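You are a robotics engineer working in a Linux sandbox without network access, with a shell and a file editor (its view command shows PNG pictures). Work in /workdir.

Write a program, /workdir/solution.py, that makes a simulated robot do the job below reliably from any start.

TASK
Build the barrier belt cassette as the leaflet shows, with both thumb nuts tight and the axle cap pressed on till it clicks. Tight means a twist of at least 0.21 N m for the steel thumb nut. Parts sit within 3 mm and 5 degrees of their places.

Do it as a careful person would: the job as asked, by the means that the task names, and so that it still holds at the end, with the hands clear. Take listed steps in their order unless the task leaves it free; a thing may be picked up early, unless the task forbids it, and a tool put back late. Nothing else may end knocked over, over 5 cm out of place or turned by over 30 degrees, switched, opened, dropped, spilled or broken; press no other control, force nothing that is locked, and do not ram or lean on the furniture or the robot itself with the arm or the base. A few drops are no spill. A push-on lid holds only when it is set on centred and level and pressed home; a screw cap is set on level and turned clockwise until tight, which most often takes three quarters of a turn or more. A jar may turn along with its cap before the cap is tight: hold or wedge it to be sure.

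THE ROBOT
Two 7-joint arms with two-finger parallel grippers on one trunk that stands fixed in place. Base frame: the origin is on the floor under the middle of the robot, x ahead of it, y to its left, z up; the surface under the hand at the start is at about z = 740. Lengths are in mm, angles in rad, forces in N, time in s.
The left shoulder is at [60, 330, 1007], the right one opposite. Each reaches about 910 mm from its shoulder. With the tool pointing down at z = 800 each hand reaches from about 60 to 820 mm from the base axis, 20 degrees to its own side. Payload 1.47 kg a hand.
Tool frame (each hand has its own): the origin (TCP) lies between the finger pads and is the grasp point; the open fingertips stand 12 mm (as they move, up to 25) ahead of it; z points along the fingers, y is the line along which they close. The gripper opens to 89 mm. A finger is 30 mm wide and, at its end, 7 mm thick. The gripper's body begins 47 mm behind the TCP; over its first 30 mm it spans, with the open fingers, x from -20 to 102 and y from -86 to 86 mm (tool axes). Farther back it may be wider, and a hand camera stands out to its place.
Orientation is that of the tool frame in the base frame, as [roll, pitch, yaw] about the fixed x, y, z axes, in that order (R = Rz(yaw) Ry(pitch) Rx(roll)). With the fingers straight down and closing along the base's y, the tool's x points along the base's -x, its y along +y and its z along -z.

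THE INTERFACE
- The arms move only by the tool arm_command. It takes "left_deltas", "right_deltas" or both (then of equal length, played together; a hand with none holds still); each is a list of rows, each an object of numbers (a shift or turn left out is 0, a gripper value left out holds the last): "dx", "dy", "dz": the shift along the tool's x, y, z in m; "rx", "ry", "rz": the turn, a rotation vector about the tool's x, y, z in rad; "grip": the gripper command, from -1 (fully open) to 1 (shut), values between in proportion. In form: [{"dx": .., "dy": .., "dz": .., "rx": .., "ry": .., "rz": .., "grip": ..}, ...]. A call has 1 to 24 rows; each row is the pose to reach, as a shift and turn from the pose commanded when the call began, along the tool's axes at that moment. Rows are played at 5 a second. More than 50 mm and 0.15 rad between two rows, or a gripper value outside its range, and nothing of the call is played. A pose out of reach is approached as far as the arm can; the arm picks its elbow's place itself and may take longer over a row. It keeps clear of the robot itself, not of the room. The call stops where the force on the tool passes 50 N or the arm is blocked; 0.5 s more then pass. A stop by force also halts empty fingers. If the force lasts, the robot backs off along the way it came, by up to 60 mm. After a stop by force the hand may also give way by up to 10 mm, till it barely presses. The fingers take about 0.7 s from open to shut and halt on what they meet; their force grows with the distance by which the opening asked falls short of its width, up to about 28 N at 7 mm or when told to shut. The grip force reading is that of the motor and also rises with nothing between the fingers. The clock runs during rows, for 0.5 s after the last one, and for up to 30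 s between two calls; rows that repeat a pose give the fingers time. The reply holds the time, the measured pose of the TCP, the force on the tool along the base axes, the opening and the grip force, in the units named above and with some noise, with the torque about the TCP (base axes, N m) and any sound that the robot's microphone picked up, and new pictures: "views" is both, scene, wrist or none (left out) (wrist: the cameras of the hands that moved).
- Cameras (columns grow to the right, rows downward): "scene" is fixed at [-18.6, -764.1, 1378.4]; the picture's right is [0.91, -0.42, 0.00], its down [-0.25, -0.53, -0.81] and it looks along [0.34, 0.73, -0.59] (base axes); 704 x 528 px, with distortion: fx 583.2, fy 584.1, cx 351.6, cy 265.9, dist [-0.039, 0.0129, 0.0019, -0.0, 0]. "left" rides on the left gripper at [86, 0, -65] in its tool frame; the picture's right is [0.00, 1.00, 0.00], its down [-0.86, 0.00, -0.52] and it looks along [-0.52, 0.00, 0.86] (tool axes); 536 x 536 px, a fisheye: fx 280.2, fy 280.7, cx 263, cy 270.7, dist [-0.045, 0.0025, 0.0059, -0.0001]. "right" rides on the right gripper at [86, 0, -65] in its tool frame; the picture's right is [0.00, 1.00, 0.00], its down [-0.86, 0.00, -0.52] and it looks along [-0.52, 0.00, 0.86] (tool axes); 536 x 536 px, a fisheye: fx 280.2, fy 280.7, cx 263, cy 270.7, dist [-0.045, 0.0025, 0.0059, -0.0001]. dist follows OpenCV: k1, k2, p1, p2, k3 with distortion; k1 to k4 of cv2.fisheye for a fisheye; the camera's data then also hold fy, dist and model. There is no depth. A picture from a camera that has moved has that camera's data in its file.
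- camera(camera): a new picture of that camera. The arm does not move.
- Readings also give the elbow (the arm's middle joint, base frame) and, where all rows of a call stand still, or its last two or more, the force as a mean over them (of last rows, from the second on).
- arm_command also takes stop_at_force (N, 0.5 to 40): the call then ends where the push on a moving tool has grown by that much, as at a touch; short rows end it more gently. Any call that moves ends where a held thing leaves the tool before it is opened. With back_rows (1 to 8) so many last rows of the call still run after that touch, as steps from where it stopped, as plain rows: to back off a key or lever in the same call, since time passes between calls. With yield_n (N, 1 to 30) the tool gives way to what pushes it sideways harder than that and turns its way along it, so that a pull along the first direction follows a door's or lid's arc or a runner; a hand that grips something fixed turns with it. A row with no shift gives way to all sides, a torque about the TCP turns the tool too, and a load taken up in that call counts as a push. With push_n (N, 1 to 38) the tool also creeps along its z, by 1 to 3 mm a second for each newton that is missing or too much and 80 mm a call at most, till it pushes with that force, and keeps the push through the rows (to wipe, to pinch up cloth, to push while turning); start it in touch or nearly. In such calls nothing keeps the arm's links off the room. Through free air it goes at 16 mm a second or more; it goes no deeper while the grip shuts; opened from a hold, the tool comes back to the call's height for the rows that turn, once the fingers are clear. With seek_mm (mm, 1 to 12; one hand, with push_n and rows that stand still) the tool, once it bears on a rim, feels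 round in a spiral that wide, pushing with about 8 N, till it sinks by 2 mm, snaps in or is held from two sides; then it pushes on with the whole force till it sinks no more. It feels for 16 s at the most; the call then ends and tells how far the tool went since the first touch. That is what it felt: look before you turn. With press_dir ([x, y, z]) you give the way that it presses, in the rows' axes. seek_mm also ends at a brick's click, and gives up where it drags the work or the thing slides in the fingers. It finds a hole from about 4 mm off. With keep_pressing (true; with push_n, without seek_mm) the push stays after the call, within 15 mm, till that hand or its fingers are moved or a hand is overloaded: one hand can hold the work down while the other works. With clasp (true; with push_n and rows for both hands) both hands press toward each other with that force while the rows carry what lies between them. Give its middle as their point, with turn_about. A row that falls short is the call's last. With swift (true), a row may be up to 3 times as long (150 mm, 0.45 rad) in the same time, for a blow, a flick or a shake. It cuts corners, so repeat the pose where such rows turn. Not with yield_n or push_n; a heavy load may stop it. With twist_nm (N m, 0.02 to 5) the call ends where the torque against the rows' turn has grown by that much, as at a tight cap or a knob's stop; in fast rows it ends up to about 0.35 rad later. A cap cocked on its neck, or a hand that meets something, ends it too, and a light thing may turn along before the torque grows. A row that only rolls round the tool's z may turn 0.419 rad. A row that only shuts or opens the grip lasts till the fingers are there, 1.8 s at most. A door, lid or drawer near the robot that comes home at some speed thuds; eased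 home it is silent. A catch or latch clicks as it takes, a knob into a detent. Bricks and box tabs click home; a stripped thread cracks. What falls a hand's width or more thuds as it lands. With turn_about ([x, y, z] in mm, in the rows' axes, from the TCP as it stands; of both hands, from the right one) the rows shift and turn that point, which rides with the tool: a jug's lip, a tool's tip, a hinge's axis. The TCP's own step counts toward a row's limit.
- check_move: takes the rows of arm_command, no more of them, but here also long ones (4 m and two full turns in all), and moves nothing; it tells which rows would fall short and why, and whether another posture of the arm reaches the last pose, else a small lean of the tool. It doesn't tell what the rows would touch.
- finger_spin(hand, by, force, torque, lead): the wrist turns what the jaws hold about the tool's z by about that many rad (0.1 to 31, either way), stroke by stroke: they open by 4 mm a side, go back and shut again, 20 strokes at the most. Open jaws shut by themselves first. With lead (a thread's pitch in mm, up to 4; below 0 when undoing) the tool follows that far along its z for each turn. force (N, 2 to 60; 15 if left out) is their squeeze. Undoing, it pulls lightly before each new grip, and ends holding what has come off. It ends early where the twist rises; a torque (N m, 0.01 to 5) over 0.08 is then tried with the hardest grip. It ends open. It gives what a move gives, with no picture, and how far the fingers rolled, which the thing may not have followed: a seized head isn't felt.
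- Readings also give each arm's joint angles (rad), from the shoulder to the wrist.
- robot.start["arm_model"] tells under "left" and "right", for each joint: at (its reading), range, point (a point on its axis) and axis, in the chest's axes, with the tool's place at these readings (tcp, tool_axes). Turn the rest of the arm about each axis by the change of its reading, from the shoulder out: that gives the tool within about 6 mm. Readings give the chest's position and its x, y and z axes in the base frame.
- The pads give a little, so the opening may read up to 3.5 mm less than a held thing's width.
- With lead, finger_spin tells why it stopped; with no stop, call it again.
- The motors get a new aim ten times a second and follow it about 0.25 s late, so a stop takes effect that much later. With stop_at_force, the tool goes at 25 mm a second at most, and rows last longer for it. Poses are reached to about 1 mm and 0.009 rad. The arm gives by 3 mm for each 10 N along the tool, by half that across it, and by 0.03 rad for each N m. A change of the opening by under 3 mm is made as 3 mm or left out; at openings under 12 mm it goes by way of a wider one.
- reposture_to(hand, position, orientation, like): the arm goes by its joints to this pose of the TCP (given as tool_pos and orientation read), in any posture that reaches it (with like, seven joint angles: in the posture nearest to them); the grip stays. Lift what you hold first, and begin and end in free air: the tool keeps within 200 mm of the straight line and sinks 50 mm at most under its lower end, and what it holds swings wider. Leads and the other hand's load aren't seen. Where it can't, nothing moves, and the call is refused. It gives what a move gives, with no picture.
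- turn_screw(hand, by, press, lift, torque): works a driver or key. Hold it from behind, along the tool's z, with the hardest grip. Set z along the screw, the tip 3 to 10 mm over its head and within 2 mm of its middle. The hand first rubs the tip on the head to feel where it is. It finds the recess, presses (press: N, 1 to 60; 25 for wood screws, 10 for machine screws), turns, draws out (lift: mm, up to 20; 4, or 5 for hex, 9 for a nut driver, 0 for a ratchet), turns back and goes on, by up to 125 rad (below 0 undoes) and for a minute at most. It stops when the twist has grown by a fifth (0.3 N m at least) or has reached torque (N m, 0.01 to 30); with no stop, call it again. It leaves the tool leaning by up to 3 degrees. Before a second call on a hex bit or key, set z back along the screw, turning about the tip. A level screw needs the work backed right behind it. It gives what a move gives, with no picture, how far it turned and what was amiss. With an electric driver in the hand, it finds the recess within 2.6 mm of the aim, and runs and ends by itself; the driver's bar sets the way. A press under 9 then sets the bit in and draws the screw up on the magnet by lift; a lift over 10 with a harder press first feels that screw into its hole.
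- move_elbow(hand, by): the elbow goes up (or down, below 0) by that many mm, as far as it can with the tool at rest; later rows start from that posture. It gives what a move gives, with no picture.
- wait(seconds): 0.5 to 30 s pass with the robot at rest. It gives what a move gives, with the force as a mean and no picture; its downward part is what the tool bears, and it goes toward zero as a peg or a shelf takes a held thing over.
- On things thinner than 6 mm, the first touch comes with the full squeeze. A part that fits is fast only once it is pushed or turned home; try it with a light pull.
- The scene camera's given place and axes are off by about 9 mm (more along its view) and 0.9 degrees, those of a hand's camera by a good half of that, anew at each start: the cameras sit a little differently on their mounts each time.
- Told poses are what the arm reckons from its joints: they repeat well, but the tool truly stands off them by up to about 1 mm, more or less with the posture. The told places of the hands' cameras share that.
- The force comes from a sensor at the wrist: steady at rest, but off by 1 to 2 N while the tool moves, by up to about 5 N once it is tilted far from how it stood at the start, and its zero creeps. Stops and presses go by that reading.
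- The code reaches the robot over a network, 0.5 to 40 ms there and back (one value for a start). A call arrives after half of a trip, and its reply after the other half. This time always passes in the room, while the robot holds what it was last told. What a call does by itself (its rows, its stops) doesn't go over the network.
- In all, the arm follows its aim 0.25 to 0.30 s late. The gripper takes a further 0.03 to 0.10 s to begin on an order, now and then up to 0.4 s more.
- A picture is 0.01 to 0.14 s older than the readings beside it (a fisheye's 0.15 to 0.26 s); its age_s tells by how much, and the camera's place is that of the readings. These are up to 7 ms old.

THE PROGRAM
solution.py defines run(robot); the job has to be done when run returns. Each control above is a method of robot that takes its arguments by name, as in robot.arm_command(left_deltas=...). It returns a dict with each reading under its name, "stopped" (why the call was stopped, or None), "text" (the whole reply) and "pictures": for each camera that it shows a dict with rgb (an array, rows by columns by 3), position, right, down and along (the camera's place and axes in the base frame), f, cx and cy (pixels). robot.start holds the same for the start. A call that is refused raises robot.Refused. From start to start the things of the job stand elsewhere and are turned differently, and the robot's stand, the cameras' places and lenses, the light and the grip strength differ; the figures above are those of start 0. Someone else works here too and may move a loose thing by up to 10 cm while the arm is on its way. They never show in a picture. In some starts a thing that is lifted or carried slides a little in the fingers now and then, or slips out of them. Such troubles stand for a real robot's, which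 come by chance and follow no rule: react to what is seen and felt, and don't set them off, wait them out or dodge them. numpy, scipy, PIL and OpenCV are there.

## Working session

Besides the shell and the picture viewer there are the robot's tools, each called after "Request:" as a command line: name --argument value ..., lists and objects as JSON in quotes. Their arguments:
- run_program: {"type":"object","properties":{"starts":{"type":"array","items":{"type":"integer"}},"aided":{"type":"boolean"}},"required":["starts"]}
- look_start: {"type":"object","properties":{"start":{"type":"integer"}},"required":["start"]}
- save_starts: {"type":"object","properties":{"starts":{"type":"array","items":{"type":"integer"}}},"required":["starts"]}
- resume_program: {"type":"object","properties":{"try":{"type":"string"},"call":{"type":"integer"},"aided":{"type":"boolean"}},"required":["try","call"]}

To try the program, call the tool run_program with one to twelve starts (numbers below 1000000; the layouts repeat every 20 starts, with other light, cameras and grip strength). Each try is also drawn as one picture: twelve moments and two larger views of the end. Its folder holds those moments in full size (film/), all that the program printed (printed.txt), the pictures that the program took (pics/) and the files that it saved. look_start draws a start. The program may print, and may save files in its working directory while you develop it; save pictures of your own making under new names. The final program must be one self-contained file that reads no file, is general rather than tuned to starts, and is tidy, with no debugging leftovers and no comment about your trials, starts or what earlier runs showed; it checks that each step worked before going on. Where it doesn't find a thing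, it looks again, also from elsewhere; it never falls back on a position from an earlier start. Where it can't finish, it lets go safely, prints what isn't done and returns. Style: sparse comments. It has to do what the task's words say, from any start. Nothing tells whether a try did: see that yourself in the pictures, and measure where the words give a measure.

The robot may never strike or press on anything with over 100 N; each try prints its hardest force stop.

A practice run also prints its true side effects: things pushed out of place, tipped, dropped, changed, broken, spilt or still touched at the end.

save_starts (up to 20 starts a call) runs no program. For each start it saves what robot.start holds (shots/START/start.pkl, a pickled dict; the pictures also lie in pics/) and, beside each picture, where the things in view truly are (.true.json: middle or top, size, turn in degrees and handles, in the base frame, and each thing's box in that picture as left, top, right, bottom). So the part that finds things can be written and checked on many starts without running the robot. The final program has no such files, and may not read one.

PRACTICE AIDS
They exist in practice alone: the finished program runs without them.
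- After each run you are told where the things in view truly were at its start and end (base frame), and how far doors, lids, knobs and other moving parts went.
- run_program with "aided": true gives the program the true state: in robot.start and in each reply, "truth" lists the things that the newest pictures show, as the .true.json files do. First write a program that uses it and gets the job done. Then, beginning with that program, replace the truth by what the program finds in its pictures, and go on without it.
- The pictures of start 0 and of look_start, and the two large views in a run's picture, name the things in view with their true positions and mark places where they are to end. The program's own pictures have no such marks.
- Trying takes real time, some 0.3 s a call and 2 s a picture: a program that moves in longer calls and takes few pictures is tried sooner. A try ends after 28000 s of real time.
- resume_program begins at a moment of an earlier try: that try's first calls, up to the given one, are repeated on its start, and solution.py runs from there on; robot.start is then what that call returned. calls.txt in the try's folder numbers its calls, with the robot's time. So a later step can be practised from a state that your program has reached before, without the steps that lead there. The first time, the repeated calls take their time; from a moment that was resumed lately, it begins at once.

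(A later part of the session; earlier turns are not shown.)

View /workdir/v/c1.png

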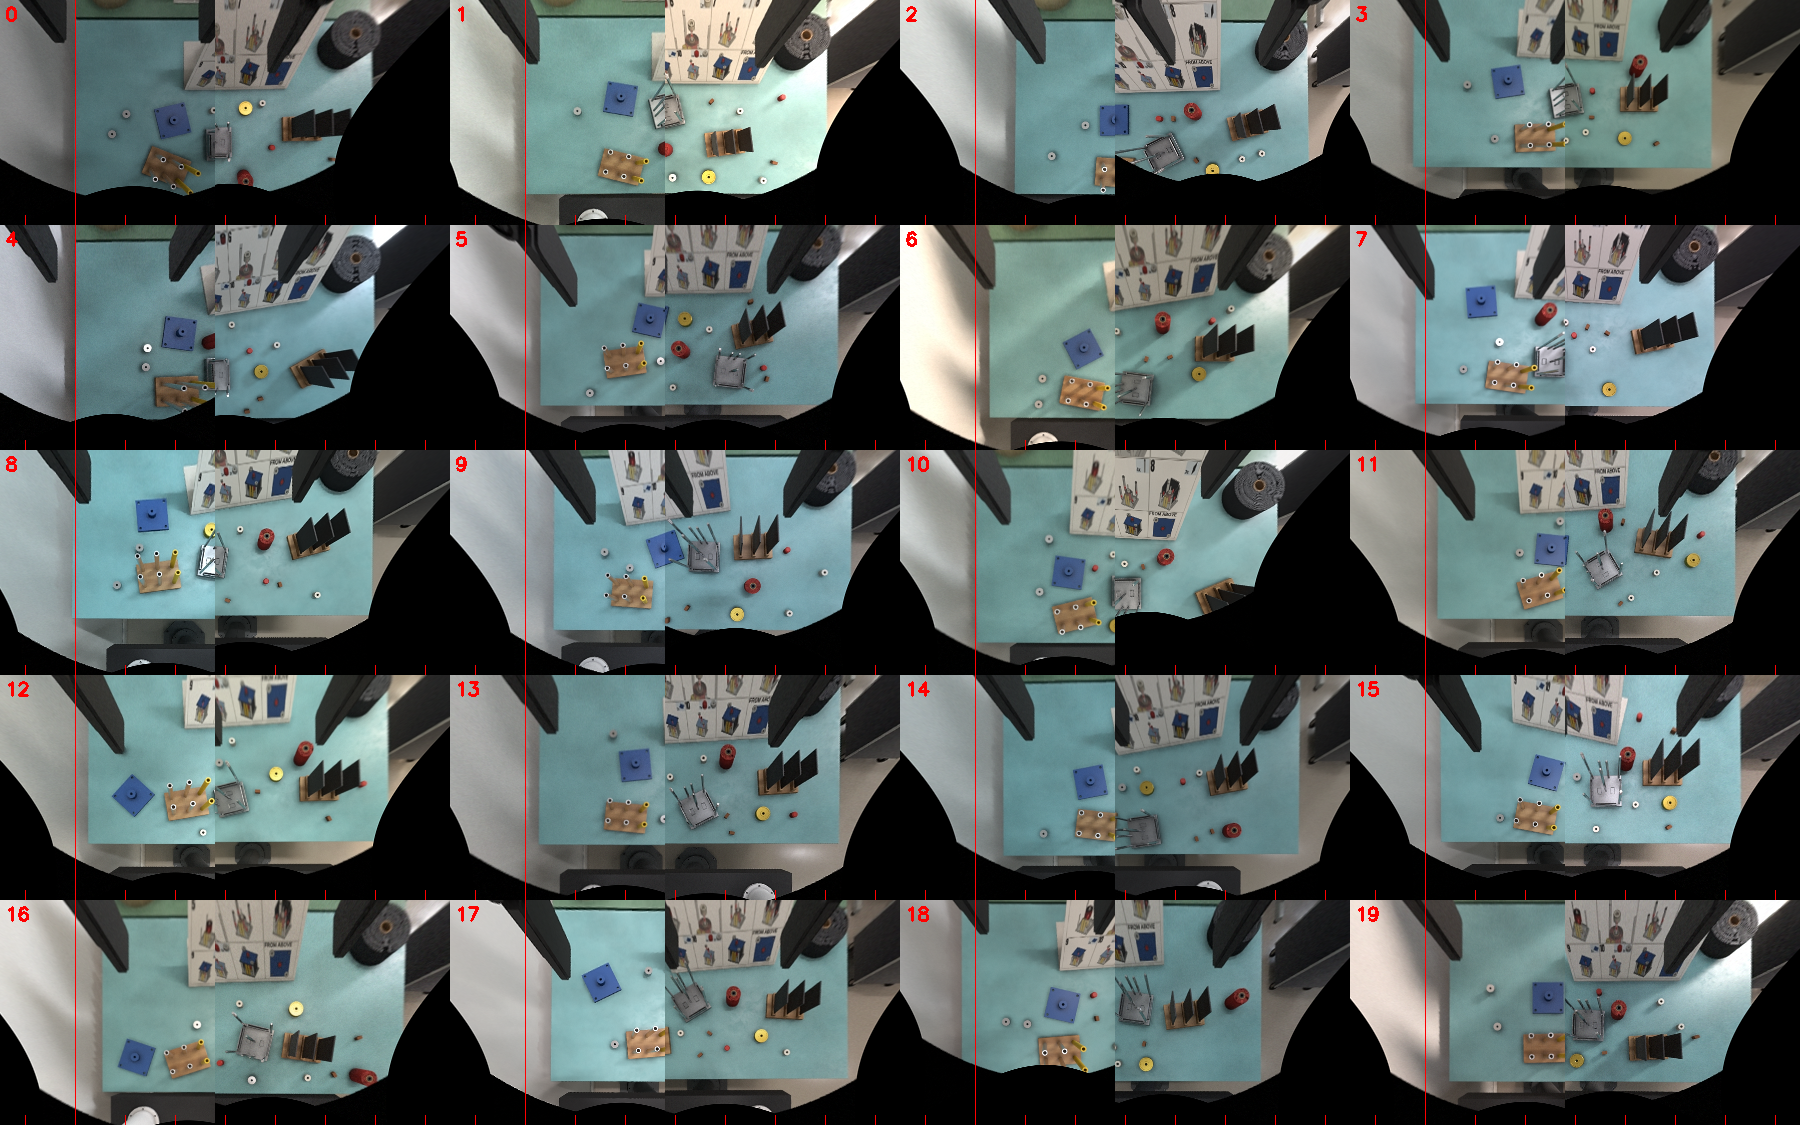

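```bash
mkdir -p /workdir/src && cd /workdir && cat > src/a_core.py <<'EOF'
"""Builds the barrier belt cassette in the order of its leaflet.

Lengths are in mm and heights count from the table top. Poses are 4 x 4 matrices.
"""
from collections import namedtuple
from dataclasses import dataclass, field

import cv2
import numpy as np
from scipy import ndimage
from scipy.spatial.transform import Rotation

TABLE_Z = 740.0
FULL_GAP = 88.8
TURN = 2 * np.pi
deg = np.radians


class Failed(Exception):
    """A step did not work."""


# Poses

def shift(x=0.0, y=0.0, z=0.0):
    pose = np.eye(4)
    pose[:3, 3] = x, y, z
    return pose


def spin(x=0.0, y=0.0, z=0.0):
    pose = np.eye(4)
    pose[:3, :3] = cv2.Rodrigues(np.array([x, y, z], float))[0]
    return pose


def nudge(six):
    return shift(*six[:3]) @ spin(*six[3:6])


def six_of(pose):
    return np.r_[pose[:3, 3], Rotation.from_matrix(pose[:3, :3]).as_rotvec()]


def inverse(pose):
    return np.linalg.inv(pose)


def carry(pose, points):
    return np.asarray(points, float) @ pose[:3, :3].T + pose[:3, 3]


def flat(x, y, yaw=0.0, z=0.0):
    return shift(x, y, z) @ spin(z=yaw)


def yaw_of(pose):
    return np.arctan2(-pose[0, 1], pose[1, 1])


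def apart(a, b):
    return float(np.hypot(*(a[:2, 3] - b[:2, 3])))


def raised(pose, by):
    return shift(z=by) @ pose


def at_height(pose, z):
    return raised(pose, z - pose[2, 3])


DOWN = spin(y=np.pi)


def camera_over(x, y, yaw, height):
    """The upright tool pose that puts the hand camera above a point."""
    return flat(x, y, yaw, height - 65) @ DOWN @ shift(x=-86)


def tip_reach(gap):
    """How far the fingertips stand ahead of the TCP."""
    return np.sqrt(55 ** 2 - (gap / 2 - 9) ** 2) - 30
EOF
cat > src/c_arm.py <<'EOF'


# Arms

class Arm:
    def __init__(self, robot, side, readings):
        self.robot, self.side, self.readings = robot, side, readings
        self.sign = 1 if side == 'left' else -1
        self.shoulder = np.array([60.0, 330.0 * self.sign])
        self.mount = np.eye(4)
        self.resync()

    def read(self, name):
        return np.array(self.readings[f'{self.side}_{name}'], float)

    @property
    def pose(self):
        pose = shift(*self.read('tool_pos') - (0, 0, TABLE_Z))
        pose[:3, :3] = Rotation.from_euler('xyz', self.read('orientation')).as_matrix()
        return pose

    @property
    def gap(self):
        return float(self.read('finger_gap'))

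    def call(self, name, **arguments):
        reply = getattr(self.robot, name)(**arguments)
        self.readings.update(reply)
        return reply

    def resync(self):
        self.aim, self.samples = self.pose, 1

    def look(self):
        picture = self.call('camera', camera=self.side)['pictures'][self.side]
        return View(picture, self)

    def reach(self, pose):
        return float(np.hypot(*(pose[:2, 3] - self.shoulder)))

    def bearing(self, pose):
        x, y = pose[:2, 3] - self.shoulder
        return np.arctan2(y, x)

    def roll(self, pose):
        """The wrist's turn, counted from its dead zone where the camera faces the shoulder."""
        return (yaw_of(pose) - self.bearing(pose)) % TURN

    def play(self, poses, gap=None, **options):
        """Plays poses as rows. Returns whether the arm got to the last one."""
        for first in range(0, len(poses), 24):
            part, rows = poses[first:first + 24], []
            for pose in part:
                six = six_of(inverse(self.aim) @ pose) / (1000, 1000, 1000, 1, 1, 1)
                rows.append(dict(zip(('dx', 'dy', 'dz', 'rx', 'ry', 'rz'), map(float, six))))
                if gap is not None:
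                    rows[-1]['grip'] = float(np.clip(1 - 2 * gap / FULL_GAP, -1, 1))
            reply = self.call('arm_command', **{f'{self.side}_deltas': rows}, **options)
            miss = six_of(inverse(part[-1]) @ self.pose)
            if reply['stopped'] or np.linalg.norm(miss[:3]) > 3 or np.linalg.norm(miss[3:]) > 0.03:
                self.resync()
                return False
            self.aim = part[-1]
            if np.linalg.norm(self.read('contact_force')) < 3:
                self.samples = min(self.samples + 1, 6)
                self.aim = self.aim @ nudge(miss / self.samples)
        return True

    def path(self, start, goal, step=40.0):
        """A straight line whose turn keeps out of the wrist's dead zone."""
        turn = self.roll(goal) + self.bearing(goal) - self.roll(start) - self.bearing(start)
        direct = (turn + np.pi) % TURN - np.pi
        turn = direct if abs(direct) < 0.2 else turn
        rest = six_of(inverse(spin(z=turn) @ start) @ goal)[3:]
        way = goal[:3, 3] - start[:3, 3]
        count = int(np.ceil(max(1, np.linalg.norm(way) / step, (abs(turn) + np.linalg.norm(rest)) / 0.13)))
        poses = []
        for share in np.arange(1, count + 1) / count:
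            poses.append(spin(z=turn * share) @ start @ spin(*rest * share))
            poses[-1][:3, 3] = start[:3, 3] + way * share
        return poses

    def go(self, *goals, step=40.0, gap=None, **options):
        poses = [self.aim]
        for goal in goals:
            poses += self.path(poses[-1], goal, step)
        return self.play(poses[1:] + poses[-1:], gap, **options)

    def set_gap(self, gap):
        self.play([self.aim] * 2, gap)

    def swing(self, goal):
        """Goes by the joints into the plain elbow-up posture."""
        like = [-self.sign * self.bearing(goal), -0.2, 0, 2.1, 0, 1.2, self.sign * (self.roll(goal) - np.pi)]
        try:
            self.call('reposture_to', hand=self.side, position=(goal[:3, 3] + (0, 0, TABLE_Z)).tolist(),
                      orientation=Rotation.from_matrix(goal[:3, :3]).as_euler('xyz').tolist(),
                      like=[float(angle) for angle in like])
        except self.robot.Refused:
            return self.go(goal)
        self.resync()
        return np.linalg.norm(self.pose[:3, 3] - goal[:3, 3]) < 5

    def park(self):
        x, y = self.shoulder + (250, 0 if self.sign > 0 else -90)
        return self.swing(flat(x, y, np.pi, 380) @ DOWN)
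EOF
cat > src/dev_gather.py <<'EOF'

class View:
    def __init__(self, picture, arm):
        print(arm.side, arm.readings['time_s'], arm.read('tool_pos'), arm.read('joint angles'), arm.read('elbow'))

def run(robot):
    readings = dict(robot.start)
    L, R = Arm(robot, 'left', readings), Arm(robot, 'right', readings)
    b = [t for t in robot.start['truth'] if 'base' in t['name']][0]['centre']
    print(L.park(), R.park())
    for A, spots in ((R, [(380, -470), (560, -400), (560, -150), (380, -150)]), (L, [(380, 300), (560, 300), (470, 100)])):
        for x, y in spots:
            ok = A.swing(camera_over(x, y, -A.sign * np.pi / 2, 375))
            if not ok: print('fail')
            A.play([A.aim]); A.look()
        az = A.bearing(shift(*b))
        for roll, h in ((60, 300), (140, 265), (220, 300), (300, 265))[::A.sign]:
            ok = A.go(camera_over(b[0], b[1], az + deg(roll), h) @ shift(x=20))
            if not ok: print('fail')
            A.look()
        A.go(raised(A.aim, 80))
        A.park()
EOF
cat src/a_core.py src/c_arm.py src/dev_gather.py > solution.py
```

```text
(no output)
```

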